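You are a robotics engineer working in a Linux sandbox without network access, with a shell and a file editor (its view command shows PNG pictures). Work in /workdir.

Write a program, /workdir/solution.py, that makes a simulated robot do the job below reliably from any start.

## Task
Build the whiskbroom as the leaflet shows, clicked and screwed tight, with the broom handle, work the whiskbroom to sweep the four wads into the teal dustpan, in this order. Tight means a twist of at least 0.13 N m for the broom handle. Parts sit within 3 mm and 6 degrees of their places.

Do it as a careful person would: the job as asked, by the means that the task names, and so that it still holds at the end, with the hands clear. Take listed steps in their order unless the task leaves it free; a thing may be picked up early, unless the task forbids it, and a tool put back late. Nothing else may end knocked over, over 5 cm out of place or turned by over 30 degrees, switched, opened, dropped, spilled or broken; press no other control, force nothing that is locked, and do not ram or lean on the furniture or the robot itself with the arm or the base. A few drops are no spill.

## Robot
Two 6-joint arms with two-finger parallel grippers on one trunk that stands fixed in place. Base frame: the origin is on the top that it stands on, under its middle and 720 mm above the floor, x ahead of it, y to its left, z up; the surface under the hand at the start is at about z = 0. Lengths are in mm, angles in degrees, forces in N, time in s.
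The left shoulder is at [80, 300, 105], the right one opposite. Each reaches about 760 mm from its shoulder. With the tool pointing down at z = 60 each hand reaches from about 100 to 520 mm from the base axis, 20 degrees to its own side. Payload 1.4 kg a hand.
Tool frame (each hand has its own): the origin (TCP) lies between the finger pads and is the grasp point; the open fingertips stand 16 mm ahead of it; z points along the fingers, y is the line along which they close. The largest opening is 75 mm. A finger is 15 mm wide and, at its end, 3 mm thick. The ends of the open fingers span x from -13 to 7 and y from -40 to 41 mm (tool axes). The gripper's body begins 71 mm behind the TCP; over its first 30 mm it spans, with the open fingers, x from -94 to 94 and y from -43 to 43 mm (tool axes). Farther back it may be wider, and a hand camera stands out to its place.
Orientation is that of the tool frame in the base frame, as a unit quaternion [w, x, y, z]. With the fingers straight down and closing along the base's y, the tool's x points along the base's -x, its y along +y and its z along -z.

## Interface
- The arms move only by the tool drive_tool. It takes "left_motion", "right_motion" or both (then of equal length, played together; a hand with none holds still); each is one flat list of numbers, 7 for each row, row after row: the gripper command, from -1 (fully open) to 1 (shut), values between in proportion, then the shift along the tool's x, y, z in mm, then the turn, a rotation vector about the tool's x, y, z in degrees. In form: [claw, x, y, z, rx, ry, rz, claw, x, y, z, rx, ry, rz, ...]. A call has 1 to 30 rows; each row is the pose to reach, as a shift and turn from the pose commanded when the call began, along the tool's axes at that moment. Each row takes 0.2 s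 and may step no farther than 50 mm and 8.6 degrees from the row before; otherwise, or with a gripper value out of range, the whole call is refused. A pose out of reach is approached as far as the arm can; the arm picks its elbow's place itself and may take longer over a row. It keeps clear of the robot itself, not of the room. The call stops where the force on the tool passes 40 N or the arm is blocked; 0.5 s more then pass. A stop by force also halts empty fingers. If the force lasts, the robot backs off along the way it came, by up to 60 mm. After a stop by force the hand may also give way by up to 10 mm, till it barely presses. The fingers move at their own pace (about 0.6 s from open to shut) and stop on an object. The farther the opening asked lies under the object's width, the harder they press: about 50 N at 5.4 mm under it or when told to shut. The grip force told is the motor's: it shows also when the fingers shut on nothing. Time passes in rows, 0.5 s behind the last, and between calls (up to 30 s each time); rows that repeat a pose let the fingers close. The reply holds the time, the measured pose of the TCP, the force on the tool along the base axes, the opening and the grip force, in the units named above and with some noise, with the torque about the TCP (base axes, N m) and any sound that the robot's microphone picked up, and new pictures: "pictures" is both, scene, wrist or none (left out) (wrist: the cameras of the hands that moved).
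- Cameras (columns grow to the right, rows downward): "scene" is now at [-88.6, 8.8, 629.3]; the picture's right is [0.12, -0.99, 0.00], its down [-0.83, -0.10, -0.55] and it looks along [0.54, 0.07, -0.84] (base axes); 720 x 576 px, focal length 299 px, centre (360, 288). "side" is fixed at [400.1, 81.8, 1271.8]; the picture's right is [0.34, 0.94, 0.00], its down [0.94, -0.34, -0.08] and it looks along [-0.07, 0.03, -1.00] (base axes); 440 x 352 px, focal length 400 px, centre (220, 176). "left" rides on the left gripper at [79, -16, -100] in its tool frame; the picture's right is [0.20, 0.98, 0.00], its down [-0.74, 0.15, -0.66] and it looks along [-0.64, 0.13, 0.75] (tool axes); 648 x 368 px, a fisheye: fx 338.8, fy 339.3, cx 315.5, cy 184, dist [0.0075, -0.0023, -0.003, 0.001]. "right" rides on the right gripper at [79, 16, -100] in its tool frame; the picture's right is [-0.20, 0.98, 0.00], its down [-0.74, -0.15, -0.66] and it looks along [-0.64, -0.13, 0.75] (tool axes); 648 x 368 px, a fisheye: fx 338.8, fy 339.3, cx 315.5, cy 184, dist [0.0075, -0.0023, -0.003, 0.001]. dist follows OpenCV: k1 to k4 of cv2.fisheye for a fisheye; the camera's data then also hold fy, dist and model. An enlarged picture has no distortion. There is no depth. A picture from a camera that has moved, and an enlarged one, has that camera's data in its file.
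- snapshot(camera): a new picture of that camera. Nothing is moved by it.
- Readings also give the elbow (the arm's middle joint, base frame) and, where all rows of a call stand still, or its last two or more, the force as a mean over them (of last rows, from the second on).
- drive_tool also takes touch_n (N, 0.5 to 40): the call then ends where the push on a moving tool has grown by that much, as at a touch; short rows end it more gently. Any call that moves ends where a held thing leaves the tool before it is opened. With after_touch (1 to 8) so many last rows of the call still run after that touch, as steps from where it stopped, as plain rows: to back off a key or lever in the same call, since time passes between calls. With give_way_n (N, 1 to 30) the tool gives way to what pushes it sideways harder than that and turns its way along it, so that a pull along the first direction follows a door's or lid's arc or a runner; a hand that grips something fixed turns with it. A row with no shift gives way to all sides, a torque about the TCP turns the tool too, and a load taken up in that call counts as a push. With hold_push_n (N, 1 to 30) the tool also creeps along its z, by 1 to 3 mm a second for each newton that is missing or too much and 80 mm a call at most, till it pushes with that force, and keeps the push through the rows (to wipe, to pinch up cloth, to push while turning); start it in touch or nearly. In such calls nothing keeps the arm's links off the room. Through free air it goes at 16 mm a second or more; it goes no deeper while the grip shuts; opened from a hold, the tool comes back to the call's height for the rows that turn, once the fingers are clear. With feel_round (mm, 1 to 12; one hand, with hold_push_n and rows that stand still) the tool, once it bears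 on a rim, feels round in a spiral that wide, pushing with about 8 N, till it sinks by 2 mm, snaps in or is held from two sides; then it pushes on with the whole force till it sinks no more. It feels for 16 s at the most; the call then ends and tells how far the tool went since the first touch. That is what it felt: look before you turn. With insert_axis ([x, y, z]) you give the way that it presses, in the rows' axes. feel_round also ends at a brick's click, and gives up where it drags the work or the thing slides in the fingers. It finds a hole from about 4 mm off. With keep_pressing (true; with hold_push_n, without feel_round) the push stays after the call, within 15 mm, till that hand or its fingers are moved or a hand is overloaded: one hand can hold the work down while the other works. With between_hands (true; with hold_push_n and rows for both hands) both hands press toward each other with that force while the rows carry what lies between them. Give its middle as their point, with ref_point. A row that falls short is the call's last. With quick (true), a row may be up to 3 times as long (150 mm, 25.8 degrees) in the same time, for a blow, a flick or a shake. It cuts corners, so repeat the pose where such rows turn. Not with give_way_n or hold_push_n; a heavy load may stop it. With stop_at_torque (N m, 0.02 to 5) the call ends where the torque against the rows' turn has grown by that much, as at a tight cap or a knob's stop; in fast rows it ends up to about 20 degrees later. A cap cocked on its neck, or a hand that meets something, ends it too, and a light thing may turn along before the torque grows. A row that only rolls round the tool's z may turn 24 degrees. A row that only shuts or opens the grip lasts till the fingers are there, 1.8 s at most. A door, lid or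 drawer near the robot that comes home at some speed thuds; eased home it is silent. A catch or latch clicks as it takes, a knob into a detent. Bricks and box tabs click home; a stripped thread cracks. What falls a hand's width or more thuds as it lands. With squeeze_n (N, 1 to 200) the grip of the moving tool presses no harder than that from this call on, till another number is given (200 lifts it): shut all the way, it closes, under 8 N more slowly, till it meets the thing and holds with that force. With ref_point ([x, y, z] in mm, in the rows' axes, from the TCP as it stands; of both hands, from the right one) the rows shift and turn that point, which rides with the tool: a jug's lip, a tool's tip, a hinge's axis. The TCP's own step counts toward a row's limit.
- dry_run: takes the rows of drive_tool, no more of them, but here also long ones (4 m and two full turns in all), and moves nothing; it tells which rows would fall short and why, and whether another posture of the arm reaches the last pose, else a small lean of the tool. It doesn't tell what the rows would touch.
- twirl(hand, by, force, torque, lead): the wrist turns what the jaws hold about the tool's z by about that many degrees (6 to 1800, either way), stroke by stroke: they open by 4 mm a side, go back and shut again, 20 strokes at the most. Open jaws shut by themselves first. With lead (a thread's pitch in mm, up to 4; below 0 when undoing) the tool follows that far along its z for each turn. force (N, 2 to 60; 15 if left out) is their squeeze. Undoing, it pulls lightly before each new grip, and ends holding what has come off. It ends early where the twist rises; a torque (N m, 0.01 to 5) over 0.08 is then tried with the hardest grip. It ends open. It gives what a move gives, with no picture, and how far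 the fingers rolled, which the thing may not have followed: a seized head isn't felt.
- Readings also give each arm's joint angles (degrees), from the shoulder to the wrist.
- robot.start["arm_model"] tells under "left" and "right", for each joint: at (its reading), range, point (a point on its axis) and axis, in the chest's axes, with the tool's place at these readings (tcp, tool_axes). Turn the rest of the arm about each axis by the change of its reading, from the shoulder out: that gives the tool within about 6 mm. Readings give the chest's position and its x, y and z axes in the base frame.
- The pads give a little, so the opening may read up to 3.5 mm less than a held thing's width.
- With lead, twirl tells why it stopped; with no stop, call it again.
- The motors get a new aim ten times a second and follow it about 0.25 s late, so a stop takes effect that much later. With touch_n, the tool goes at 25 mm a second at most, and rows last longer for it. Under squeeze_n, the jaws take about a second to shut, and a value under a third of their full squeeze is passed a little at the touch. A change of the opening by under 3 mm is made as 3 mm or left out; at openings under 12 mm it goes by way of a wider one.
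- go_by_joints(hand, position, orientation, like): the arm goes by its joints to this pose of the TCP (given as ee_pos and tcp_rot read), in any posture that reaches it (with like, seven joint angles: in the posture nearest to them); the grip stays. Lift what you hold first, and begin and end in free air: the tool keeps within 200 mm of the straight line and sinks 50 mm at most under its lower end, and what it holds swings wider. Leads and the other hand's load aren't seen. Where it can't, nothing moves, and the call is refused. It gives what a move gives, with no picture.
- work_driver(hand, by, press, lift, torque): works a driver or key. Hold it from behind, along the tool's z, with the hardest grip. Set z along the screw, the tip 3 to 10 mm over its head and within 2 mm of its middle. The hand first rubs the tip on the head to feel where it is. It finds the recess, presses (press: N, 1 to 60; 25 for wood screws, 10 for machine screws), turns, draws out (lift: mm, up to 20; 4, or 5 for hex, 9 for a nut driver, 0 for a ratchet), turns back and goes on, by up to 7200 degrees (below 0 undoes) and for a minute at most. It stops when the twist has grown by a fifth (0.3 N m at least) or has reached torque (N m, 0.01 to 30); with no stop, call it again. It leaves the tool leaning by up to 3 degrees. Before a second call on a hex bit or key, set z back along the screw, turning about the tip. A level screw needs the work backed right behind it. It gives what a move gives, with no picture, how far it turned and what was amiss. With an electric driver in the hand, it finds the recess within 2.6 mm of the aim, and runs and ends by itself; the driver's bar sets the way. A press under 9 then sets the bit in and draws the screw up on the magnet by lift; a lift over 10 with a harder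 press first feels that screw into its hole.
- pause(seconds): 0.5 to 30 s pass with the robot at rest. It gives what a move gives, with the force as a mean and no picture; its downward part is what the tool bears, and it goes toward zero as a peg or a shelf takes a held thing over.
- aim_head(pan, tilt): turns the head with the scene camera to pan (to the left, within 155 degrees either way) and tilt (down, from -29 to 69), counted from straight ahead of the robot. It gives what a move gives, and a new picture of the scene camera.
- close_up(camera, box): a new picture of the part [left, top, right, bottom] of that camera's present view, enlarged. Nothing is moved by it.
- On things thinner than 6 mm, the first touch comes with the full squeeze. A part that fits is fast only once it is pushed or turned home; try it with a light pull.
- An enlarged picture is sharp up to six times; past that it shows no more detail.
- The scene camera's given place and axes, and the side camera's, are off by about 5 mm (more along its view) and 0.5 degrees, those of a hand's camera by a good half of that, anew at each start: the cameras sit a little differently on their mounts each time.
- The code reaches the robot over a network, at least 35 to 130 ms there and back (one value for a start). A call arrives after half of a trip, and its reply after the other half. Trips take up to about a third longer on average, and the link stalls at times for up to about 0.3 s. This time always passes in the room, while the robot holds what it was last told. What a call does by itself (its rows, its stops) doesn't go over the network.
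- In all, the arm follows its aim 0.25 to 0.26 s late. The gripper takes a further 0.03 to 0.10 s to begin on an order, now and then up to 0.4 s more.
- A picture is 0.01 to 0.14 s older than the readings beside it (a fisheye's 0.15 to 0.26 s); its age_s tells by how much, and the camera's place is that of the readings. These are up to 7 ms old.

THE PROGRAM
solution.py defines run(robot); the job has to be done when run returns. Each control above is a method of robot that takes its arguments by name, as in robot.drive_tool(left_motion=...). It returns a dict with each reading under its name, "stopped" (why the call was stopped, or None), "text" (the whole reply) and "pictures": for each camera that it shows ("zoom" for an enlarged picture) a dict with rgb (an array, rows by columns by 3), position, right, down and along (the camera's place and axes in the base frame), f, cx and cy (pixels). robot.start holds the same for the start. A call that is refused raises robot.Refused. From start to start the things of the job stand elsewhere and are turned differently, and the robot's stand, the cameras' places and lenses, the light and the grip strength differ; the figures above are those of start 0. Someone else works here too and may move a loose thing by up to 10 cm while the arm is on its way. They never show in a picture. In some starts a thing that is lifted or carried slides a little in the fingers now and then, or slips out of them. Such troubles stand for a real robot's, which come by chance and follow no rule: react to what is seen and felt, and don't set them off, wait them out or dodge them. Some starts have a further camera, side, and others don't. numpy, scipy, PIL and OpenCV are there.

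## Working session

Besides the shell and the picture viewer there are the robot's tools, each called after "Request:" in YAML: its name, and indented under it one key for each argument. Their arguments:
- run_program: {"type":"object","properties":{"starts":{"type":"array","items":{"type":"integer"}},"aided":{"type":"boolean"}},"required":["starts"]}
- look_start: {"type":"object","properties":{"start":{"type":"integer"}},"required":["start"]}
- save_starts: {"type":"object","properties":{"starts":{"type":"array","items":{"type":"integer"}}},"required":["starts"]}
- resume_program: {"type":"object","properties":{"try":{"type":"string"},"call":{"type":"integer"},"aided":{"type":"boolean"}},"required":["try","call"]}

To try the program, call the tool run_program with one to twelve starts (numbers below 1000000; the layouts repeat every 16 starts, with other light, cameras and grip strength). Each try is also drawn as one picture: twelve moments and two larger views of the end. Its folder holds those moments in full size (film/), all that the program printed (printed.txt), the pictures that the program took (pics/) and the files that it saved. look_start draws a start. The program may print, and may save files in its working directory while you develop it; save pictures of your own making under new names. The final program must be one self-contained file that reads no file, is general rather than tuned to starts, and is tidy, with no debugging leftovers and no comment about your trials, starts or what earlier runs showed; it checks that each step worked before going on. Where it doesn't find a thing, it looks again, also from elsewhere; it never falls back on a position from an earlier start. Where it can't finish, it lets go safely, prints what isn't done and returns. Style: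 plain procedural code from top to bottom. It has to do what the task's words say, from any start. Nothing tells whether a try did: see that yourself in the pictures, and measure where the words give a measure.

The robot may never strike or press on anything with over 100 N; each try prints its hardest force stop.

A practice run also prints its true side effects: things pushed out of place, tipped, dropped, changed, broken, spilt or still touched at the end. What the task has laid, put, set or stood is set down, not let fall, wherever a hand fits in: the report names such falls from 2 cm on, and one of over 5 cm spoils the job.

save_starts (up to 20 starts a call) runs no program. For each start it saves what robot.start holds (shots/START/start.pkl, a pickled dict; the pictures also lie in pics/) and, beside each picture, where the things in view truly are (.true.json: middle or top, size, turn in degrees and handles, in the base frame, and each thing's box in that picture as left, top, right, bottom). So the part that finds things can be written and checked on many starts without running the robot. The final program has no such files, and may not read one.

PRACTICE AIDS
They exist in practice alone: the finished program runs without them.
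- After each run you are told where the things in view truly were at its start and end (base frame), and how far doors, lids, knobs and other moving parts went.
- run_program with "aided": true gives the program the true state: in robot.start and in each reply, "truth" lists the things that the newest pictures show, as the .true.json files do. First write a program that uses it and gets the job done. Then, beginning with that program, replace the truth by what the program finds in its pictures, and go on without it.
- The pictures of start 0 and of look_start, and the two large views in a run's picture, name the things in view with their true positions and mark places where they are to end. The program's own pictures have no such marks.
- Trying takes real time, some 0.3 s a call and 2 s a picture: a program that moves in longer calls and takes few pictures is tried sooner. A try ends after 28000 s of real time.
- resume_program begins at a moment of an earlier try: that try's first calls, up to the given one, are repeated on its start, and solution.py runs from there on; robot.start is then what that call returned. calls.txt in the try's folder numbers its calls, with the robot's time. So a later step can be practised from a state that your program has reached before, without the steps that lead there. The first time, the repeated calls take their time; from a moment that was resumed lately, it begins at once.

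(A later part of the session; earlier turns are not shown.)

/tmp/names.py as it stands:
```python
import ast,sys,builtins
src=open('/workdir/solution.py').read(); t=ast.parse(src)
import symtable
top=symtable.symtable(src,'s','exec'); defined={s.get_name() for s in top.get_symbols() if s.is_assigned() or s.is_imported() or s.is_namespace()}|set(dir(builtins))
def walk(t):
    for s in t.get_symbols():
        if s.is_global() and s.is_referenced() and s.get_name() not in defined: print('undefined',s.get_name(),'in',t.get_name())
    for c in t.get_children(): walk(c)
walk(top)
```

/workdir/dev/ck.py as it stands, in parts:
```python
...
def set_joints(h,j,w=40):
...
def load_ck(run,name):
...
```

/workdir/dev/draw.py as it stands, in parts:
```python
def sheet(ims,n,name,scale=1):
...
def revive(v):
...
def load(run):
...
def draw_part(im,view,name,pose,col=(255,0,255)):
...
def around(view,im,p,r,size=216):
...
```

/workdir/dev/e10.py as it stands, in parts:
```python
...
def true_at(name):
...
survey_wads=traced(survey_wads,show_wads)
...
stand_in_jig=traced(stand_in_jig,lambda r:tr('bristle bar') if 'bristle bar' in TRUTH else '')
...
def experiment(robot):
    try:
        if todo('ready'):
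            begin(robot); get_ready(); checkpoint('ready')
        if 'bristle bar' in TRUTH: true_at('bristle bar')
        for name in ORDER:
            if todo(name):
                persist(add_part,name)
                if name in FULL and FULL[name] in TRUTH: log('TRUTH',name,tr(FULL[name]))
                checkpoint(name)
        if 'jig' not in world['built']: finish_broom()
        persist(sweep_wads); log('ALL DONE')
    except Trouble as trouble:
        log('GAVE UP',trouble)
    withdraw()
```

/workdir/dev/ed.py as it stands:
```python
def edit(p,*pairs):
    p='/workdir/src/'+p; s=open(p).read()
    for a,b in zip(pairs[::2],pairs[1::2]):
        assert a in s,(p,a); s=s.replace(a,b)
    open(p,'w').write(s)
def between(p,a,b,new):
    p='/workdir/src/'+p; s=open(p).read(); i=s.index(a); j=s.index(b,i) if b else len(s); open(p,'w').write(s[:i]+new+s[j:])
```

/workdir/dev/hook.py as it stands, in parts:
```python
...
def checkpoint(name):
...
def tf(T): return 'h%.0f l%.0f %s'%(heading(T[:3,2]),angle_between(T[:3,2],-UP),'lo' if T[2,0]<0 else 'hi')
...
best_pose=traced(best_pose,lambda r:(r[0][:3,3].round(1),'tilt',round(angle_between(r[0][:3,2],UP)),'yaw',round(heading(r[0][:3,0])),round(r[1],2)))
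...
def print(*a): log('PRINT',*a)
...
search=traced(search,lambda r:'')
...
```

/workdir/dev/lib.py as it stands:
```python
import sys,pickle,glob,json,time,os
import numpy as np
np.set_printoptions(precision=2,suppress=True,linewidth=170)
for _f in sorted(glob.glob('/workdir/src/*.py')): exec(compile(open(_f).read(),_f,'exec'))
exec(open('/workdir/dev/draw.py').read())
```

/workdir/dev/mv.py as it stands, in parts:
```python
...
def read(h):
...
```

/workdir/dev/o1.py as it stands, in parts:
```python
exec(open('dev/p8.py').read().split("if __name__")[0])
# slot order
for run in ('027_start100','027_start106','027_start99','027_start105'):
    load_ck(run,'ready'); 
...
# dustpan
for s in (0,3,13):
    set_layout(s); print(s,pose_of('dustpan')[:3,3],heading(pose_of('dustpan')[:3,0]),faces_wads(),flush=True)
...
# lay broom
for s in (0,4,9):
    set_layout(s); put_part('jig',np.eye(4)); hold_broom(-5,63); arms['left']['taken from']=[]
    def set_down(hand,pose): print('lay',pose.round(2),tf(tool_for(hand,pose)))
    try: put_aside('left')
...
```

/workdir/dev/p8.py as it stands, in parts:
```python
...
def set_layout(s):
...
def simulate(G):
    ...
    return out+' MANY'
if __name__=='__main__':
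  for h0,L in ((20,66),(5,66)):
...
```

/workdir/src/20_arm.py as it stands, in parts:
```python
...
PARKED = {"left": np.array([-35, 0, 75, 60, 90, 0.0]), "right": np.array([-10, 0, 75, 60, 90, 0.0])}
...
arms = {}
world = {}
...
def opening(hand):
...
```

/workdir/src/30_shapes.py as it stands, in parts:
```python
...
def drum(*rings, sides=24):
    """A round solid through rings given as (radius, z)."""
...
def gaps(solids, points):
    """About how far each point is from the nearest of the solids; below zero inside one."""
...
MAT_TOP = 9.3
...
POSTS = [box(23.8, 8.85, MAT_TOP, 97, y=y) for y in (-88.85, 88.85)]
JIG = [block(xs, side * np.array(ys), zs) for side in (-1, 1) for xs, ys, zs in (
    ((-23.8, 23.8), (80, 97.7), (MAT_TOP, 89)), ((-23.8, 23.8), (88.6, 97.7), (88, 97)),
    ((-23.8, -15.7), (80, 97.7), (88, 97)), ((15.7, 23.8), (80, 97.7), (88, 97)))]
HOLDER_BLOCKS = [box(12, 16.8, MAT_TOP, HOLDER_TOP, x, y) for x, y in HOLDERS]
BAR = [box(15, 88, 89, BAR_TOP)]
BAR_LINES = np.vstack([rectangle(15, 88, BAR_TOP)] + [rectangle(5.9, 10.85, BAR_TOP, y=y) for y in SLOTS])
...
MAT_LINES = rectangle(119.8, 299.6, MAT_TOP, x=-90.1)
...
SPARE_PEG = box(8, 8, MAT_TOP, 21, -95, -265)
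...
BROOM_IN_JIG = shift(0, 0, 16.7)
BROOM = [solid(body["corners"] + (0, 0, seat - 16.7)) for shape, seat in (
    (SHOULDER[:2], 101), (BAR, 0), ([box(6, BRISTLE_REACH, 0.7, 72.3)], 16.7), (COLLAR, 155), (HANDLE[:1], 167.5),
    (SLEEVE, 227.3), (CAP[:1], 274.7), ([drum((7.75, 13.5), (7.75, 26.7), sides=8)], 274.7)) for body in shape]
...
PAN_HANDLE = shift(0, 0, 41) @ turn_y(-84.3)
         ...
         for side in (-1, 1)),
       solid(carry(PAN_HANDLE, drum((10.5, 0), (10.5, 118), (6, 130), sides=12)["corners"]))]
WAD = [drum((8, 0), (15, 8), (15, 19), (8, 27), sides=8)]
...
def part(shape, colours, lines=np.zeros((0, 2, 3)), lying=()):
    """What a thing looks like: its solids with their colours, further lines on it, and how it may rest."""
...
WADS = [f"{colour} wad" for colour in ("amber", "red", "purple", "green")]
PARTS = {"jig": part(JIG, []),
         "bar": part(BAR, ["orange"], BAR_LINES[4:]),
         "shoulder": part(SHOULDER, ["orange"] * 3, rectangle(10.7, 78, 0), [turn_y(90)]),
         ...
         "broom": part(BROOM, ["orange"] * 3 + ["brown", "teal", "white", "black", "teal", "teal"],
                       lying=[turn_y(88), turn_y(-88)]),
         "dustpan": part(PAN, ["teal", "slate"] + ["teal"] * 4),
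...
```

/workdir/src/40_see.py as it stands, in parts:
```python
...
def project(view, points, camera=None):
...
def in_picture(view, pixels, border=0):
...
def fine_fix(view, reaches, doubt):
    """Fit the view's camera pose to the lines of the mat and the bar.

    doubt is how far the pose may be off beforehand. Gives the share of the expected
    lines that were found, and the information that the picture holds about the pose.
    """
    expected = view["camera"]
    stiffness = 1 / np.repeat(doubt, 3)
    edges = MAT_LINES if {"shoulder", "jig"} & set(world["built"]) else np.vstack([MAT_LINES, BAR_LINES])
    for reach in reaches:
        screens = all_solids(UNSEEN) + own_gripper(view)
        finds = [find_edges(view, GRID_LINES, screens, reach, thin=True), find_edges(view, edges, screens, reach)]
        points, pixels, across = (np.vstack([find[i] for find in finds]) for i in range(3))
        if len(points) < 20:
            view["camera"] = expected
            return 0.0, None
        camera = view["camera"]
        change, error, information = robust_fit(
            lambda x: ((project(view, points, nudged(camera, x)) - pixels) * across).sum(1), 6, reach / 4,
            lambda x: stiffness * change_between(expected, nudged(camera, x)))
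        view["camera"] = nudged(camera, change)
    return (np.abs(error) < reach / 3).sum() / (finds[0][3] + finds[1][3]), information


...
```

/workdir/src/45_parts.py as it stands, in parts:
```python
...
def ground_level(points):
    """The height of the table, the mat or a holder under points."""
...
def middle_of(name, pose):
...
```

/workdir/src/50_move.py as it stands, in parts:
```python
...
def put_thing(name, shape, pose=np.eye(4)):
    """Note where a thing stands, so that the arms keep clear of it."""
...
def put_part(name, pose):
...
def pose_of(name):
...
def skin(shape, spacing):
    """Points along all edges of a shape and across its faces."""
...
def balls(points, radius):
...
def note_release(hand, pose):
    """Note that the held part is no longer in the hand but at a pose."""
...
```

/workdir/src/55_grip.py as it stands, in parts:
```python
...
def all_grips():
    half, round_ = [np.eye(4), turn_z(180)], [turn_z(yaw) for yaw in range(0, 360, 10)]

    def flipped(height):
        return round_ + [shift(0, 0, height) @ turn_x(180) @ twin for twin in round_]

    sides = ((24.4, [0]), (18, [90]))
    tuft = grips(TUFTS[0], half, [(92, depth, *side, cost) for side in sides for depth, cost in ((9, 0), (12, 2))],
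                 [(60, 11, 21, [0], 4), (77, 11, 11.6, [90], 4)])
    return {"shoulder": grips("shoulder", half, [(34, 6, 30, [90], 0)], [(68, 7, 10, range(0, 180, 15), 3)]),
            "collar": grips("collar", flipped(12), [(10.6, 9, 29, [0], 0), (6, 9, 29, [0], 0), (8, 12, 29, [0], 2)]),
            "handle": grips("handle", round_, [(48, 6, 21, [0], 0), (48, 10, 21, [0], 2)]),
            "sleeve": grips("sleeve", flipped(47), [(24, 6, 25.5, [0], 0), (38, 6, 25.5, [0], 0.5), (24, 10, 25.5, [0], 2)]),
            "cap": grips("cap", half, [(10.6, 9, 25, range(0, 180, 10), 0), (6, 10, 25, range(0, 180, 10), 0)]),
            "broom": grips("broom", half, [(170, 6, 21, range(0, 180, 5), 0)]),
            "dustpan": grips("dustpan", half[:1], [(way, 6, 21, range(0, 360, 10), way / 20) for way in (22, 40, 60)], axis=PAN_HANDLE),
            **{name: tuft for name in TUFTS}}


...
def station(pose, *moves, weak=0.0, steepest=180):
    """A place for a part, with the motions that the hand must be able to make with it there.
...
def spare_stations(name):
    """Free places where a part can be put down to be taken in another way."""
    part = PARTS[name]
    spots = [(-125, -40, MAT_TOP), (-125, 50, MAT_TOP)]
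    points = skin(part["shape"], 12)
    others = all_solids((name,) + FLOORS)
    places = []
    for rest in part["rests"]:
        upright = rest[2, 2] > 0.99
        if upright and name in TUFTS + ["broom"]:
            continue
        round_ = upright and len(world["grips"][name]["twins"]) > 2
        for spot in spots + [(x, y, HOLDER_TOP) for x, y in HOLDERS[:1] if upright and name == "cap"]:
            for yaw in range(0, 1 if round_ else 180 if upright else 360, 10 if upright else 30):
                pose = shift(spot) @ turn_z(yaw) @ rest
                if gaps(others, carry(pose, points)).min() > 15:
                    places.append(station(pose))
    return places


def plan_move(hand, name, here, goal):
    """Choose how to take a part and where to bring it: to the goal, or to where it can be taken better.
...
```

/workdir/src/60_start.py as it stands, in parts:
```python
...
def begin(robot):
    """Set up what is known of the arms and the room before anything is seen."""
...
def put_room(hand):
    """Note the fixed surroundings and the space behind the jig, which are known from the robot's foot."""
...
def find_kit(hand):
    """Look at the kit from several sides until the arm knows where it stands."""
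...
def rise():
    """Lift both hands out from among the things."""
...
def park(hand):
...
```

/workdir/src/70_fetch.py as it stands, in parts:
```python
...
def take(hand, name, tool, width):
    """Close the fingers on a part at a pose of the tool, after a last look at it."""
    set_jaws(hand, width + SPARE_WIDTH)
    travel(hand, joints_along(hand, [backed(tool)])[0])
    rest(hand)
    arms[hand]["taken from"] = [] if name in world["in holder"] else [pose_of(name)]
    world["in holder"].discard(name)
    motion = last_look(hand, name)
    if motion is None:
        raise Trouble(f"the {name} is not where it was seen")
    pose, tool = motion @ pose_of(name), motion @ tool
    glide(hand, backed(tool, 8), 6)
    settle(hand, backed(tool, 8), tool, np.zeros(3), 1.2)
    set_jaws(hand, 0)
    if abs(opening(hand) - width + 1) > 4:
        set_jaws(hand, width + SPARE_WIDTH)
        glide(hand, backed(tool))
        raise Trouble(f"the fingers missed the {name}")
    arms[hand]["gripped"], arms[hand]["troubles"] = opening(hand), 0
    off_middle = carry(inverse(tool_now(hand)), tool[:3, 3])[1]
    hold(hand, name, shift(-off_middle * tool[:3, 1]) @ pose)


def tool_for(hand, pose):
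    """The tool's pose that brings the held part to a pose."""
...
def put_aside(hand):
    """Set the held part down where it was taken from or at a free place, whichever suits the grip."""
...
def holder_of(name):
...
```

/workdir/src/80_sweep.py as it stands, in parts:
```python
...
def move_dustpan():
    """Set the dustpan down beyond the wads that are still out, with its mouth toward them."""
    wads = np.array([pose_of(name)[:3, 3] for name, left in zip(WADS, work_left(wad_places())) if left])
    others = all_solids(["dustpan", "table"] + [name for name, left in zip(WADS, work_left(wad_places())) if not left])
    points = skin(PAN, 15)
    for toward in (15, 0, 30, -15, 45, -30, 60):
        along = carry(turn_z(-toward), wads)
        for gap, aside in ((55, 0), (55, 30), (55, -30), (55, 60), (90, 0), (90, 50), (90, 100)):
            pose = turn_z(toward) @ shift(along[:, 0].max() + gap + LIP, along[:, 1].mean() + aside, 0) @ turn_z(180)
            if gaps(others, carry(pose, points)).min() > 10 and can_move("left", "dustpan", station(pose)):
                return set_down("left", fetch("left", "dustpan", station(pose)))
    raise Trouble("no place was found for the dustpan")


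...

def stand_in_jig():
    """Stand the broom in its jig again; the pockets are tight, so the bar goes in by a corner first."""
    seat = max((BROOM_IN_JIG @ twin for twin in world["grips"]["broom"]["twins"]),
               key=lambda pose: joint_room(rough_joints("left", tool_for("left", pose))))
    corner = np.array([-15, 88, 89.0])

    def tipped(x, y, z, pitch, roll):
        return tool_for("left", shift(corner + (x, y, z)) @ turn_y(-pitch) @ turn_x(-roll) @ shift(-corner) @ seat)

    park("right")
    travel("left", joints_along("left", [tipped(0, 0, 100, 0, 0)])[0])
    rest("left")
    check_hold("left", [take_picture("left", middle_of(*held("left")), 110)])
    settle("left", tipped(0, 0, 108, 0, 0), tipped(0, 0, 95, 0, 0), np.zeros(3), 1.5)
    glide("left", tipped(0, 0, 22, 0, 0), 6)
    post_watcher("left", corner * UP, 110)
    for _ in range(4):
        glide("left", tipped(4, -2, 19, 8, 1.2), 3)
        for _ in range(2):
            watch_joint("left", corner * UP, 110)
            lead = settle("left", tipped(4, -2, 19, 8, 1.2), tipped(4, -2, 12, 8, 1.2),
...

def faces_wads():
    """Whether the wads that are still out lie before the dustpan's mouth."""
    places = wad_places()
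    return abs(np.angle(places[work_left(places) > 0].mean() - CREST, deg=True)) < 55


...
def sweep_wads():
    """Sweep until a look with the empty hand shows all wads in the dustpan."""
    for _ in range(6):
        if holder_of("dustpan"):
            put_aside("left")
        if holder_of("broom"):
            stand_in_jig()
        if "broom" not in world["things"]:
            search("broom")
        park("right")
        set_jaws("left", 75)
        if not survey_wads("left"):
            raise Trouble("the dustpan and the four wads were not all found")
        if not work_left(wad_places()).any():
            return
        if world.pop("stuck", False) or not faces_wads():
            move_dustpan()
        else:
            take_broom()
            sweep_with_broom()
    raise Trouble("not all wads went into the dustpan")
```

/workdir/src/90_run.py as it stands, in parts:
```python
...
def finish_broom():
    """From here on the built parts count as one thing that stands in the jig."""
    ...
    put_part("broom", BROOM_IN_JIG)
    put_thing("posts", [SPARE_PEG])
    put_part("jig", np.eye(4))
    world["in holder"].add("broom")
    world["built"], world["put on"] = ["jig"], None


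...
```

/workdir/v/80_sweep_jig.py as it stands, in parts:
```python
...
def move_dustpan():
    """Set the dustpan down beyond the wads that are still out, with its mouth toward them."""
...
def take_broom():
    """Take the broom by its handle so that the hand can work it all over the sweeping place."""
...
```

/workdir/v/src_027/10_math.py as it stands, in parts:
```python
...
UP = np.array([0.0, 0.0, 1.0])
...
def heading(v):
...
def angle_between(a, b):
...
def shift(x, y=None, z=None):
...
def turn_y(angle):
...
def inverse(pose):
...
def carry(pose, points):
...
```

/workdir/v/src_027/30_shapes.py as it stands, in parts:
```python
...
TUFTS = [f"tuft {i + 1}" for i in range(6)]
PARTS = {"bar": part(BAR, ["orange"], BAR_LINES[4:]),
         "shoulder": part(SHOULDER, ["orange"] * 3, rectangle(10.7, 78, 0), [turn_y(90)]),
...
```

```bash
cd /workdir; cat > /tmp/e.py <<'EOF'
exec(open('/workdir/dev/ed.py').read())
between('80_sweep.py','def stand_in_jig():','def faces_wads():','')
edit('80_sweep.py','''        if holder_of("dustpan"):
            put_aside("left")
        if holder_of("broom"):
            stand_in_jig()
''','''        park("right")
        if "held" in arms["left"]:
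            put_aside("left")
''','''            search("broom")
        park("right")
''','''            search("broom")
            park("right")
''','for toward in (15, 0, 30, -15, 45, -30, 60):','for toward in (0, 15, -15, 30, -30, 45, 60):')
between('30_shapes.py','JIG = [block','HOLDER_BLOCKS','')
edit('30_shapes.py','''PARTS = {"jig": part(JIG, []),
         "bar"''','''PARTS = {"bar"''','lying=[turn_y(88), turn_y(-88)]),','lying=[turn_y(90), turn_y(-90)]),')
edit('40_see.py','''    edges = MAT_LINES if {"shoulder", "jig"} & set(world["built"]) else np.vstack([MAT_LINES, BAR_LINES])''',
'''    bar_shows = "bar" in world["built"] and "shoulder" not in world["built"]
    edges = np.vstack([MAT_LINES, BAR_LINES]) if bar_shows else MAT_LINES''')
edit('90_run.py','''    put_thing("posts", [SPARE_PEG])
    put_part("jig", np.eye(4))
''','','''["jig"], None''','[], None')
EOF
python /tmp/e.py; sed -i "/^stand_in_jig=/d; s/if 'jig' not in world\['built'\]/if world['built']/" dev/e10.py; sed -i "s/put_part('jig',np.eye(4)); //; s/for run in ('027_start100','027_start106','027_start99','027_start105')/for run in ()/; s/^for s in (0,4,9)/for s in range(16)/; s/print('lay',pose.round(2),/print('lay',pose[:3,3].round(),round(heading(pose[:3,2])),/" dev/o1.py; time python dev/o1.py
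```

```text
0 [ 75.91 577.     0.  ] -91.0 False
   h89 l42 lo True [ 95.87 444.25   0.  ] 180.0
   0.09986424446105957 True  [4 in, 0.7s] DONE
3 [116.08 512.1    0.  ] 98.0 False
   h-31 l38 lo True [136.26 444.73  -0.  ] 180.0
   0.09634780883789062 True  [4 in, 0.6s] DONE
13 [ 62. 517.   0.] -85.0 False
   h95 l48 lo True [ 96.   470.75   0.  ] 180.0
   0.09709882736206055 True  [4 in, 0.6s] DONE
lay [-249. -111.   24.] 30 h-140 l27 hi
lay [-249. -111.   24.] 30 h-140 l27 hi
lay [-249. -111.   24.] 30 h-140 l27 hi
lay [-249. -111.   24.] 30 h-140 l27 hi
lay [-249. -111.   24.] 30 h-140 l27 hi
lay [-249. -111.   24.] 30 h-140 l27 hi
lay [-249. -111.   24.] 30 h-140 l27 hi
lay [-249. -111.   24.] 30 h-140 l27 hi
lay [-249. -111.   24.] 30 h-140 l27 hi
lay [-249. -111.   24.] 30 h-140 l27 hi
lay [-249. -111.   24.] 30 h-140 l27 hi
no place was found to put the broom down 22
lay [-249. -111.   24.] 30 h-140 l27 hi
no place was found to put the broom down 22
lay [-249. -111.   24.] 30 h-140 l27 hi
lay [-249. -111.   24.] 30 h-140 l27 hi
real	0m11.979s
user	0m14.619s
sys	0m1.059s
```

```bash
cd /workdir; cat > /tmp/e.py <<'EOF'
exec(open('/workdir/dev/ed.py').read())
edit('55_grip.py','''    spots = [(-125, -40, MAT_TOP), (-125, 50, MAT_TOP)]
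''','''    spots = [(-125, -40, MAT_TOP), (-125, 50, MAT_TOP)]
    if name == "broom":
        spots += [(x, y, MAT_TOP * (y < 0)) for y in (-20, 450, 550) for x in (-120, -160, -200)]
''')
EOF
python /tmp/e.py; sed -i "s/^for s in (0,3,13)/for s in ()/; s/^    set_layout(s); hold_broom(-5,63);/    set_layout(s); [world['things'].pop(w) for w in WADS]; hold_broom(*[(-5,63),(15,69),(30,57)][s%3]);/" dev/o1.py; time python dev/o1.py
```

```text
lay [-249. -111.   24.] 30 h-140 l27 hi
lay [-129.  104.   24.] -120 h26 l26 hi
no place was found to put the broom down 66
lay [-249. -111.   24.] 30 h-140 l27 hi
lay [-57. -20.  24.] 180 h-34 l26 hi
lay [-57. -20.  24.] 180 h-38 l43 hi
lay [-249. -111.   24.] 30 h-140 l27 hi
lay [-57. -20.  24.] 180 h-34 l26 hi
lay [-57. -20.  24.] 180 h-38 l43 hi
lay [-249. -111.   24.] 30 h-140 l27 hi
lay [-129.  104.   24.] -120 h26 l26 hi
lay [-57. -20.  24.] 180 h-38 l43 hi
lay [-249. -111.   24.] 30 h-140 l27 hi
lay [-57. -20.  24.] 180 h-34 l26 hi
lay [-57. -20.  24.] 180 h-38 l43 hi
lay [-249. -111.   24.] 30 h-140 l27 hi
real	0m10.471s
user	0m11.484s
sys	0m0.795s
```

```bash
cd /workdir; cat > /tmp/e.py <<'EOF'
exec(open('/workdir/dev/ed.py').read())
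edit('55_grip.py','''[(170, 6, 21, range(0, 180, 5), 0)]''','''[(170, 6, 21, range(-10, 11, 5), 0)]''',
'''    if name == "broom":
        spots += [(x, y, MAT_TOP * (y < 0)) for y in (-20, 450, 550) for x in (-120, -160, -200)]
''','''    if name == "broom":
        spots = [(x, y, MAT_TOP * (y < 300)) for y in (0, -60, 480, 560) for x in (-120, -160, -200)]
''')
EOF
python /tmp/e.py; cat > dev/o2.py <<'EOF'
exec(open('dev/p8.py').read().split("if __name__")[0])
for s in range(16):
    set_layout(s); put_part('broom',BROOM_IN_JIG); o=''
    def fetch(hand,name,goal):
        global G,o
        tool,w,pose,at=plan_move(hand,name,station(pose_of(name),shift(0,0,100 if name=='broom' else 45)),goal); o+=f' {name} {tf(tool)} {at}'; G=inverse(pose_of(name))@tool
        return goal['pose']
    def set_down(hand,pose):
        global o
        if 'held' in arms['left']: o+=f' lay {pose[:3,3].round()} {round(heading(pose[:3,2]))} {tf(tool_for(hand,pose))}'; note_release('left',pose)
        else: put_part('dustpan',pose)
    try:
        if not faces_wads(): move_dustpan()
        take_broom(); del world['things']['broom']; arms['left']['held']='broom',inverse(G); arms['left']['load']=balls(carry(inverse(G),skin(BROOM,9)),0); set_joints('left',PARKED['left'],20)
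        o+=simulate(G); arms['left']['taken from']=[]; put_aside('left'); take_broom()
    except Trouble as e: o+=str(e)
    print(s,o,flush=True)
EOF
time python dev/o2.py
```

```text
0  dustpan h89 l42 lo True broom h5 l63 lo True [4 in, 0.7s] DONE lay [-231. -124.   24.] 60 h-130 l27 hi broom h-120 l12 hi True
1  broom h5 l63 lo True [4 in, 0.6s] DONE lay [-231. -124.   24.] 60 h-130 l27 hi broom h-120 l12 hi True
2  broom h5 l63 lo True [4 in, 0.7s] DONE lay [-244. -131.   24.] 30 h-160 l27 hi broom h-132 l16 hi True
3  dustpan h-31 l38 lo True broom h10 l63 lo True [4 in, 0.6s] DONE lay [-231. -124.   24.] 60 h-139 l29 hi broom h-120 l9 hi True
4  broom h-5 l63 lo True [3 in, 0.9s] [4 in, 1.6s] DONE lay [-231. -124.   24.] 60 h-110 l27 hi broom h-120 l12 hi True
5  broom h5 l63 lo True [4 in, 0.5s] DONE lay [-231. -124.   24.] 60 h-130 l27 hi broom h-120 l9 hi True
6  broom h5 l63 lo True [4 in, 0.7s] DONE lay [-231. -124.   24.] 60 h-130 l27 hi broom h-120 l12 hi True
7  broom h5 l63 lo True [3 in, 0.6s] [4 in, 1.0s] DONE lay [-231. -124.   24.] 60 h-130 l27 hi broom h-120 l9 hi True
8  broom h10 l63 lo True [3 in, 0.7s] [4 in, 1.0s] DONE lay [-231. -124.   24.] 60 h-139 l29 hi broom h-120 l9 hi True
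9  broom h5 l63 lo True [4 in, 0.6s] DONE lay [-231. -124.   24.] 60 h-130 l27 hi broom h-120 l9 hi True
10  broom h5 l63 lo True [3 in, 0.6s] [4 in, 1.0s] DONE lay [-231. -124.   24.] 60 h-130 l27 hi broom h-120 l12 hi True
11  broom h5 l63 lo True [4 in, 0.6s] DONE lay [-231. -124.   24.] 60 h-130 l27 hi broom h-120 l12 hi True
12  broom h5 l63 lo True [4 in, 0.6s] DONE lay [-244. -131.   24.] 30 h-160 l27 hi broom h30 l6 lo True
13  dustpan h95 l48 lo True broom h0 l63 lo True [4 in, 0.6s] DONE lay [-231. -124.   24.] 60 h-120 l27 hi broom h-120 l12 hi True
14  broom h0 l63 lo True [4 in, 0.7s] DONE lay [-231. -124.   24.] 60 h-120 l27 hi broom h-120 l12 hi True
15  broom h5 l63 lo True [4 in, 0.7s] DONE lay [-231. -124.   24.] 60 h-130 l27 hi broom h-120 l9 hi True
real	0m25.777s
user	0m36.982s
sys	0m1.225s
```

```bash
cd /workdir; cat > /tmp/e.py <<'EOF'
exec(open('/workdir/dev/ed.py').read())
edit('55_grip.py','''for y in (0, -60, 480, 560) for x in (-120, -160, -200)]
''','''for x, y in ((-120, -25), (-120, -70), (-200, 500), (-150, 560))]
''','''                if gaps(others, carry(pose, points)).min() > 15:
''','''                level = upright or np.ptp(ground_level(carry(pose, points))) == 0
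                if level and gaps(others, carry(pose, points)).min() > 15:
''')
EOF
python /tmp/e.py; time python dev/o2.py | cut -c1-200 | sed 's/.*lay/lay/'
```

```text
lay [-271.  624.   15.] -60 h110 l27 hi broom h120 l24 hi True
lay [-343.  500.   15.] 0 h170 l27 hi broom h0 l0 lo True
lay [-271.  624.   15.] -60 h110 l27 hi broom h120 l27 hi True
lay [-343.  500.   15.] 0 h161 l29 hi broom h0 l3 lo True
lay [-343.  500.   15.] 0 h-170 l27 hi broom h180 l3 hi True
lay [-271.  624.   15.] -60 h110 l27 hi broom h120 l24 hi True
lay [-129.  376.   15.] 120 h-70 l27 hi broom h120 l0 lo True
lay [-271.  624.   15.] -60 h110 l27 hi broom h120 l24 hi True
lay [-271.  624.   15.] -60 h101 l29 hi broom h120 l21 hi True
lay [-271.  624.   15.] -60 h110 l27 hi broom h120 l24 hi True
lay [-271.  624.   15.] -60 h110 l27 hi broom h120 l24 hi True
lay [-200.  643.   15.] -90 h80 l27 hi broom h90 l27 hi True
lay [-343.  500.   15.] 0 h170 l27 hi broom h0 l0 lo True
lay [-271.  624.   15.] -60 h120 l27 hi broom h120 l15 hi True
lay [-343.  500.   15.] 0 h180 l27 hi broom h0 l0 lo True
lay [-271.  624.   15.] -60 h110 l27 hi broom h120 l24 hi True
real	0m24.266s
user	0m33.233s
sys	0m1.468s
```

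```bash
cd /workdir; cat > /tmp/e.py <<'EOF'
exec(open('/workdir/dev/ed.py').read())
edit('55_grip.py','''for x, y in ((-120, -25), (-120, -70), (-200, 500), (-150, 560))]
''','''for x, y in ((-125, -10), (-150, -10), (-125, -60), (-200, 500))]
''','''                level = upright or np.ptp(ground_level(carry(pose, points))) == 0
                if level and gaps(others, carry(pose, points)).min() > 15:
''','''                if gaps(others, carry(pose, points)).min() > 15:
''')
EOF
python /tmp/e.py; time python dev/o2.py | cut -c1-200 | sed 's/.*lay/lay/' | sort | uniq -c; cat dev/e10.py > dev/e11.py; cat >> dev/e11.py <<'EOF'
_ex=experiment
def experiment(robot):
    put_room('right'); world['things'].pop("leaflet's space")
    _ex(robot)
EOF
cat dev/e10.py > dev/e12.py; cat >> dev/e12.py <<'EOF'
def experiment(robot):
    begin(robot); rise(); find_kit('left'); world['margin']=12; true_at('bristle bar'); checkpoint('left')
    survey_wads('left'); move_dustpan(); survey_wads('left'); park('left')
EOF
./mk e12; python dev/names.py
```

```text
      1 lay [-221. -134.   24.] 60 h-110 l27 hi broom h-120 l27 hi True
      2 lay [-221. -134.   24.] 60 h-120 l27 hi broom h-120 l27 hi True
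     11 lay [-221. -134.   24.] 60 h-130 l27 hi broom h-120 l27 hi True
      1 lay [-221. -134.   24.] 60 h-139 l29 hi broom h-120 l21 hi True
      1 lay [-221. -134.   24.] 60 h-139 l29 hi broom h-120 l27 hi True
real	0m24.219s
user	0m33.392s
sys	0m1.285s
```

Request:
run_program:
  starts: [0,3,13]
  aided: true

```text
start 0: the program ran to its end; ended at 108 s after 67 calls; force stops 0; side effects: none; picture: runs/031_start0/film.png
truly, at the start (base frame, mm): bristle bar middle [395.0, 41.0, 95.0], turned -92.0 degrees; broom collar middle [467.0, -158.0, 6.0], turned -95.0 degrees; grip sleeve middle [232.0, -142.0, 33.0], turned 127.0 degrees; bristle tuft middle [362.0, 317.0, 58.0], turned -92.0 degrees; bristle tuft middle [361.0, 257.0, 58.0], turned -92.0 degrees; bristle tuft middle [359.0, 197.0, 58.0], turned -92.0 degrees; bristle tuft middle [252.0, 320.0, 58.0], turned -92.0 degrees; bristle tuft middle [251.0, 260.0, 58.0], turned -92.0 degrees; bristle tuft middle [249.0, 200.0, 58.0], turned -92.0 degrees; broom shoulder middle [374.0, -171.0, 47.0], turned -92.0 degrees; broom handle middle [294.0, -146.0, 67.0], turned -92.0 degrees; hanging cap middle [268.0, -225.0, 22.0], turned 65.0 degrees; teal dustpan middle [491.0, 615.0, 32.0], turned -93.0 degrees; orange tissue wad middle [304.0, 438.0, 13.0], turned 167.0 degrees; small yellow t-shirt middle [606.0, 229.0, 32.0], its own corners (two of the hem, then the upper outer ends) [[527.0, 225.0, 1.0], [599.0, 233.0, 1.0], [655.0, 131.0, 1.0], [551.0, 306.0, 1.0]], the middle of its top edge [690.0, 206.0, 5.0], 21% lying open; whiskbroom leaflet middle [601.0, -145.0, 133.0], turned -88.0 degrees
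truly, at the end (base frame, mm): bristle bar middle [395.0, 41.0, 95.0], turned -92.0 degrees; broom collar middle [467.0, -158.0, 6.0], turned -95.0 degrees; grip sleeve middle [232.0, -142.0, 33.0], turned 127.0 degrees; bristle tuft middle [362.0, 317.0, 58.0], turned -92.0 degrees; bristle tuft middle [361.0, 257.0, 58.0], turned -92.0 degrees; bristle tuft middle [359.0, 197.0, 58.0], turned -92.0 degrees; bristle tuft middle [252.0, 320.0, 58.0], turned -92.0 degrees; bristle tuft middle [251.0, 260.0, 58.0], turned -92.0 degrees; bristle tuft middle [249.0, 200.0, 58.0], turned -92.0 degrees; broom shoulder middle [374.0, -171.0, 47.0], turned -92.0 degrees; broom handle middle [294.0, -146.0, 67.0], turned -92.0 degrees; hanging cap middle [268.0, -225.0, 22.0], turned 65.0 degrees; teal dustpan middle [513.0, 482.0, 32.0], turned 178.0 degrees; purple tissue wad middle [323.0, 533.0, 14.0], turned -7.0 degrees; orange tissue wad middle [304.0, 438.0, 13.0], turned 167.0 degrees; green tissue wad middle [241.0, 523.0, 13.0], turned 1.0 degrees

start 3: the program ran to its end; ended at 77 s after 48 calls; force stops 0; side effects: none; picture: runs/031_start3/film.png
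truly, at the start (base frame, mm): bristle bar middle [432.0, 39.0, 95.0], turned -91.0 degrees; broom collar middle [286.0, -171.0, 15.0], turned -57.0 degrees; grip sleeve middle [365.0, -240.0, 33.0], turned 150.0 degrees; bristle tuft middle [397.0, 314.0, 58.0], turned -91.0 degrees; bristle tuft middle [396.0, 254.0, 58.0], turned -91.0 degrees; bristle tuft middle [395.0, 194.0, 58.0], turned -91.0 degrees; bristle tuft middle [288.0, 317.0, 58.0], turned -91.0 degrees; bristle tuft middle [286.0, 257.0, 58.0], turned -91.0 degrees; bristle tuft middle [285.0, 197.0, 58.0], turned -91.0 degrees; broom shoulder middle [435.0, -205.0, 23.0], turned 94.0 degrees; broom handle middle [333.0, -149.0, 67.0], turned -91.0 degrees; hanging cap middle [276.0, -287.0, 9.0], turned -160.0 degrees; teal dustpan middle [557.0, 549.0, 32.0], turned 97.0 degrees; orange tissue wad middle [364.0, 452.0, 13.0], turned 167.0 degrees; red tissue wad middle [288.0, 438.0, 13.0], turned 27.0 degrees; green tissue wad middle [295.0, 512.0, 13.0], turned 8.0 degrees
truly, at the end (base frame, mm): bristle bar middle [432.0, 39.0, 95.0], turned -91.0 degrees; broom collar middle [286.0, -171.0, 15.0], turned -57.0 degrees; grip sleeve middle [365.0, -240.0, 33.0], turned 150.0 degrees; bristle tuft middle [397.0, 314.0, 58.0], turned -91.0 degrees; bristle tuft middle [396.0, 254.0, 58.0], turned -91.0 degrees; bristle tuft middle [395.0, 194.0, 58.0], turned -91.0 degrees; bristle tuft middle [288.0, 317.0, 58.0], turned -91.0 degrees; bristle tuft middle [286.0, 257.0, 58.0], turned -91.0 degrees; bristle tuft middle [285.0, 197.0, 58.0], turned -91.0 degrees; broom shoulder middle [435.0, -205.0, 23.0], turned 94.0 degrees; broom handle middle [333.0, -149.0, 67.0], turned -91.0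 degrees; hanging cap middle [276.0, -287.0, 9.0], turned -160.0 degrees; teal dustpan middle [558.0, 549.0, 32.0], turned 97.0 degrees; purple tissue wad middle [392.0, 540.0, 14.0], turned 5.0 degrees; orange tissue wad middle [364.0, 452.0, 13.0], turned 167.0 degrees; green tissue wad middle [295.0, 512.0, 13.0], turned 8.0 degrees
ERROR

start 13: the program ran to its end; ended at 108 s after 68 calls; force stops 0; side effects: none; picture: runs/031_start13/film.png
truly, at the start (base frame, mm): bristle bar middle [465.0, -10.0, 95.0], turned -90.0 degrees; broom collar middle [346.0, -377.0, 6.0], turned 123.0 degrees; grip sleeve middle [429.0, -397.0, 24.0], turned -169.0 degrees; bristle tuft middle [424.0, 264.0, 58.0], turned -92.0 degrees; bristle tuft middle [425.0, 205.0, 58.0], turned -90.0 degrees; bristle tuft middle [425.0, 145.0, 58.0], turned -90.0 degrees; bristle tuft middle [315.0, 265.0, 58.0], turned -90.0 degrees; bristle tuft middle [315.0, 205.0, 58.0], turned -90.0 degrees; bristle tuft middle [315.0, 145.0, 58.0], turned -90.0 degrees; broom shoulder middle [441.0, -255.0, 23.0], turned -84.0 degrees; broom handle middle [370.0, -200.0, 67.0], turned -90.0 degrees; hanging cap middle [284.0, -343.0, 13.0], turned 120.0 degrees; teal dustpan middle [527.0, 507.0, 32.0], turned -85.0 degrees; orange tissue wad middle [376.0, 391.0, 13.0], turned 151.0 degrees; red tissue wad middle [296.0, 389.0, 13.0], turned 11.0 degrees; purple tissue wad middle [363.0, 477.0, 14.0], turned -3.0 degrees
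truly, at the end (base frame, mm): bristle bar middle [465.0, -10.0, 95.0], turned -90.0 degrees; broom collar middle [346.0, -377.0, 6.0], turned 123.0 degrees; grip sleeve middle [429.0, -397.0, 24.0], turned -169.0 degrees; bristle tuft middle [424.0, 264.0, 58.0], turned -92.0 degrees; bristle tuft middle [425.0, 205.0, 58.0], turned -90.0 degrees; bristle tuft middle [425.0, 145.0, 58.0], turned -90.0 degrees; bristle tuft middle [315.0, 265.0, 58.0], turned -90.0 degrees; bristle tuft middle [315.0, 205.0, 58.0], turned -90.0 degrees; bristle tuft middle [315.0, 145.0, 58.0], turned -90.0 degrees; broom shoulder middle [441.0, -255.0, 23.0], turned -84.0 degrees; broom handle middle [370.0, -200.0, 67.0], turned -90.0 degrees; hanging cap middle [284.0, -343.0, 13.0], turned 120.0 degrees; teal dustpan middle [562.0, 463.0, 32.0], turned 180.0 degrees; purple tissue wad middle [363.0, 477.0, 14.0], turned -3.0 degrees; green tissue wad middle [295.0, 474.0, 13.0], turned -6.0 degrees; orange tissue wad middle [376.0, 391.0, 13.0], turned 151.0 degrees
```

```bash
cd /workdir; ./lg 031_start0 30 220; ./lg 031_start3 30 220; ./lg 031_start13 30 220
```

```text
[23 t=38] CHECKPOINT left
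[31 t=48] best_pose dustpan (([77.5, 577.6, 5.4]), 'tilt', 3, 'yaw', -91, (0.61))
[31 t=48] survey_wads left (True, [([-5., 2.]), ([-8., -1.]), ([-6., 1.]), ([-3., 1.]), ([-2., -1.])], (([190.-173.j, 164.-248.j, 92.-159.j, 107.-242.j]), ([2.72, 3.89, 4.2 , 4.95]), ([78., 578.]), -91))
[31 t=48] plan_move left dustpan ('h92 l42 lo', np.int64(21), ([102., 444., 0.]), True)
[39 t=58] best_pose dustpan (([81. , 577.1, 0.1]), 'tilt', 0, 'yaw', -92, (0.71))
[39 t=58] plan_move left dustpan ('h88 l42 lo', np.int64(21), ([102., 444., 0.]), True)
[48 t=76] settle 4 [-1.1 -0.3 -3.7] [-0.2 0.3 -0.1]
[49 t=77] take left dustpan [21.7, 75.0]
[53 t=86] check_hold [-4.4 0.1 0.9 0.3 -1.5 0.4] at [90.3 442.7 12.4] share 0.41 [-1.0]
[57 t=93] set_down left 
[57 t=93] move_dustpan None
[66 t=103] survey_wads left (True, [([-2., 5.]), ([-8., 2.]), ([-5., 1.]), ([-3., 1.]), ([-4., 0.])], (([208.+57.j, 280.+30.j, 191.-43.j, 274.-29.j]), ([1.27, 1.15, 1.1 , 1.12]), ([106., 444.]), 180))
[21 t=37] CHECKPOINT left
[29 t=45] best_pose dustpan (([115.7, 512.4, 0.2]), 'tilt', 0, 'yaw', 98, (0.68))
[29 t=45] survey_wads left (True, [([2., 0.]), ([-2., -1.]), ([-1., -1.]), ([1., -0.]), ([0., -0.])], (([-73.+205.j, -77.+278.j, 11.+163.j, -6.+266.j]), ([8.09, 9.08, 5.87, 7.49]), ([116., 512.]), 98))
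[29 t=45] plan_move left dustpan ('h-43 l31 lo', np.int64(21), ([137., 445., 0.]), True)
[37 t=56] best_pose dustpan (([115.5, 511.4, 0.1]), 'tilt', 0, 'yaw', 98, (0.67))
[37 t=56] plan_move left dustpan ('h-31 l38 lo', np.int64(21), ([137., 445., 0.]), True)
[45 t=72] settle 3 [-0.1 -0.3 -1. ] [-0.2 0.3 0.2]
[48 t=77] Traceback (most recent call last):
 File "solution.py", line 2455, in run
 try: experiment(robot)
 ~~~~~~~~~~^^^^^^^
 File "solution.py", line 2524, in experiment
 survey_wads('left'); move_dustpan(); survey_wads('left'); park('left')
 ~~~~~~~~~~~~^^
 File "solution.py", line 2463, in g
 r=f(*a,**k); log(f.__name__,*[x for x in a if isinstance(x,str)],show(r)); return r
 File "solution.py", line 2268, in move_dustpan
 return set_down("left", fetch("left", "dustpan", station(pose)))
 ~~~~~^^^^^^^^^^^^^^^^^^^^^^^^^^^^^^^^^^
 File "solution.py", line 1819, in fetch
 take(hand, name, tool, width)
 ~~~~^^^^^^^^^^^^^^^^^^^^^^^^^
 File "solution.py", line 2463, in g
 r=f(*a,**k); log(f.__name__,*[x for x in a if isinstance(x,str)],show(r)); return r
 File "solution.py", line 1727, in take
 raise Trouble(f"the fingers missed the {name}")
<run_path>.Trouble: the fingers missed the dustpan

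[23 t=37] CHECKPOINT left
[32 t=47] best_pose dustpan (([64. , 515.6, 0. ]), 'tilt', 0, 'yaw', -85, (0.66))
[32 t=47] survey_wads left (True, [([-1., -1.]), ([-4., -0.]), ([-3., -1.]), ([0., 0.]), ([-2., 1.])], (([101.-161.j, 97.-238.j, 14.-165.j, 13.-236.j]), ([4.06, 5.1 , 5.83, 6.76]), ([64., 516.]), -85))
[32 t=47] plan_move left dustpan ('h95 l39 lo', np.int64(21), ([97., 473., -0.]), True)
[42 t=58] best_pose dustpan (([60.9, 517.1, 0. ]), 'tilt', 0, 'yaw', -85, (0.72))
[42 t=58] plan_move left dustpan ('h95 l39 lo', np.int64(21), ([97., 473., -0.]), True)
[50 t=75] settle 2 [-0.3 0.2 -1.9] [-0.2 0.1 -0.1]
[51 t=76] take left dustpan [21.8, 75.0]
[55 t=86] check_hold [1.8 0.7 2.4 -0.2 -0.3 0.3] at [92. 473.8 13. ] share 0.41 [-1.0]
[59 t=92] set_down left 
[59 t=92] move_dustpan None
[67 t=102] survey_wads left (True, [([1., 1.]), ([-3., -0.]), ([-1., -0.]), ([-0., -2.]), ([-1., 1.])], (([187.+73.j, 264.+74.j, 198.-15.j, 267.-13.j]), ([1.47, 1.55, 1. , 1.09]), ([98., 472.]), 180))
```

```bash
cd /workdir; cat > /tmp/t.py <<'EOF'
exec(open('dev/lib.py').read())
ims=[]
for run in ('031_start3','031_start0'):
  V=load(run)
  for v in V:
    if v['n']>30 and 'dustpan' in v['things'] and v['n']<55:
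        T=v['things']['dustpan']; p=carry(T@PAN_HANDLE,(0,0,55)); im=v['rgb'].copy()
        if not in_picture(v,project(v,p)): continue
        a=around(v,im,p,85,330); draw_part(im,v,'dustpan',T); ims+= [a,around(v,im,p,85,330)]; print(run,v['n'])
sheet(ims[:12],4,'a')
EOF
python /tmp/t.py
```

```text
031_start3 32
031_start3 33
031_start3 36
031_start3 37
031_start3 41
031_start0 34
031_start0 35
031_start0 38
031_start0 39
031_start0 43
```

View /workdir/v/a.png

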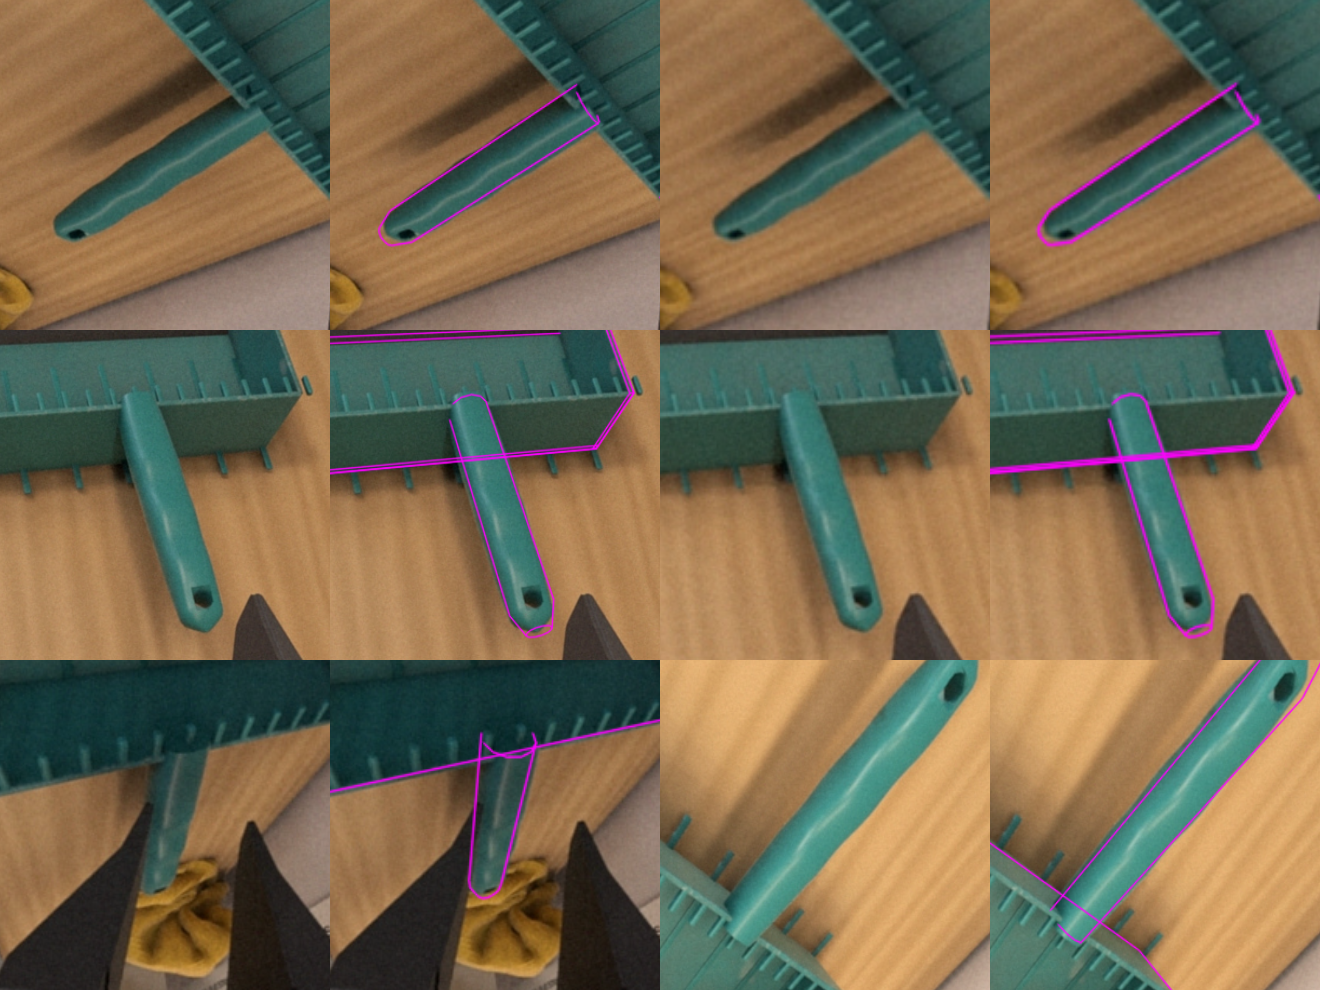

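```bash
cd /workdir; cat > /tmp/e.py <<'EOF'
exec(open('/workdir/dev/ed.py').read())
edit('55_grip.py','[(way, 6, 21, range(0, 360, 10)','[(way, 6, 24, range(0, 360, 10)')
edit('30_shapes.py','drum((10.5, 0), (10.5, 118), (6, 130), sides=12)','drum((9.5, 0), (11.5, 40), (10.5, 116), (5, 128), sides=12)')
edit('70_fetch.py','''    if abs(opening(hand) - width + 1) > 4:
''','''    gripped = opening(hand)
    if abs(gripped - width + 1) > 4:
''','''f"the fingers missed the {name}")''','''f"the fingers missed the {name}: they shut to {gripped} mm")''','''arms[hand]["troubles"] = opening(hand), 0''','''arms[hand]["troubles"] = gripped, 0''')
EOF
python /tmp/e.py; ./mk e11 027_start100 cap; python dev/names.py
cat > dev/o3.py <<'EOF'
exec(open('dev/lib.py').read())
V=load('027_start100'); d=pickle.load(open('runs/027_start100/data.pkl','rb'))
vs=[revive(v) for v in V if 486<v['n']<496 and v['f']>600]; print([(v['n'],v['f']) for v in vs])
for k in ('cap',): world['things'].pop(k,0)
g=vs[0]['things']['cap']; print('old',heading(g[:3,0]))
for guesses in ([g],[]):
    t=time.time(); p,f=best_pose('cap',vs,middle_of('cap',g),guesses); print(p[:3,3],heading(p[:3,0]),angle_between(p[:3,2],UP),f,time.time()-t)
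ims=[]
for v in vs:
    im=v['rgb'].copy(); draw_part(im,v,'cap',p); ims.append(im)
sheet(ims,2,'b',.6)
EOF
python dev/o3.py
```

```text
resume at call 524
[(490, 995.5), (494, 983.3)]
old -160.0
[-149.09  155.4    44.78] -159.0685350927301 0.006461633540827792 0.8211799385647616 3.3279545307159424
[-149.06  155.4    44.75] 19.332742919278502 0.005118553304291445 0.855816206540969 3.1520514488220215
```

Request:
resume_program:
  try: "027_start100"
  call: 524
  aided: true

```text
start 100: the program ran to its end; ended at 1094 s after 66 calls; force stops 0; side effects: none; picture: runs/032_start100/film.png
truly, at the start (base frame, mm): bristle bar middle [448.0, 29.0, 95.0], turned -83.0 degrees; broom collar middle [506.0, -135.0, 12.0], turned -100.0 degrees; grip sleeve middle [300.0, -188.0, 33.0], turned 61.0 degrees; bristle tuft middle [374.0, 297.0, 58.0], turned -83.0 degrees; bristle tuft middle [382.0, 238.0, 58.0], turned -83.0 degrees; bristle tuft middle [389.0, 178.0, 58.0], turned -83.0 degrees; bristle tuft middle [265.0, 283.0, 58.0], turned -83.0 degrees; bristle tuft middle [272.0, 224.0, 58.0], turned -83.0 degrees; bristle tuft middle [280.0, 164.0, 58.0], turned -83.0 degrees; broom shoulder middle [460.0, -184.0, 47.0], turned -83.0 degrees; broom handle middle [378.0, -171.0, 67.0], turned -83.0 degrees; hanging cap middle [394.0, -270.0, 22.0], turned -22.0 degrees; teal dustpan middle [580.0, 451.0, 32.0], turned -176.0 degrees; orange tissue wad middle [389.0, 466.0, 13.0], turned 171.0 degrees; red tissue wad middle [294.0, 438.0, 13.0], turned -17.0 degrees; green tissue wad middle [287.0, 506.0, 13.0], turned 2.0 degrees
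truly, at the end (base frame, mm): bristle bar middle [273.0, -59.0, 24.0], turned -23.0 degrees; broom collar middle [299.0, 2.0, 23.0], turned -23.0 degrees; grip sleeve middle [333.0, 85.0, 23.0], turned 157.0 degrees; bristle tuft middle [272.0, -92.0, 24.0], turned -23.0 degrees; bristle tuft middle [296.0, -102.0, 24.0], turned -23.0 degrees; bristle tuft middle [319.0, -112.0, 24.0], turned -23.0 degrees; bristle tuft middle [202.0, -62.0, 24.0], turned -23.0 degrees; bristle tuft middle [226.0, -72.0, 24.0], turned -23.0 degrees; bristle tuft middle [249.0, -82.0, 24.0], turned -23.0 degrees; broom shoulder middle [290.0, -18.0, 24.0], turned -23.0 degrees; broom handle middle [323.0, 61.0, 24.0], turned 157.0 degrees; hanging cap middle [348.0, 119.0, 24.0], turned 157.0 degrees; teal dustpan middle [580.0, 451.0, 32.0], turned -176.0 degrees; purple tissue wad middle [529.0, 497.0, 19.0], turned 94.0 degrees; orange tissue wad middle [533.0, 469.0, 17.0], turned -150.0 degrees; green tissue wad middle [554.0, 507.0, 15.0], turned 108.0 degrees
```

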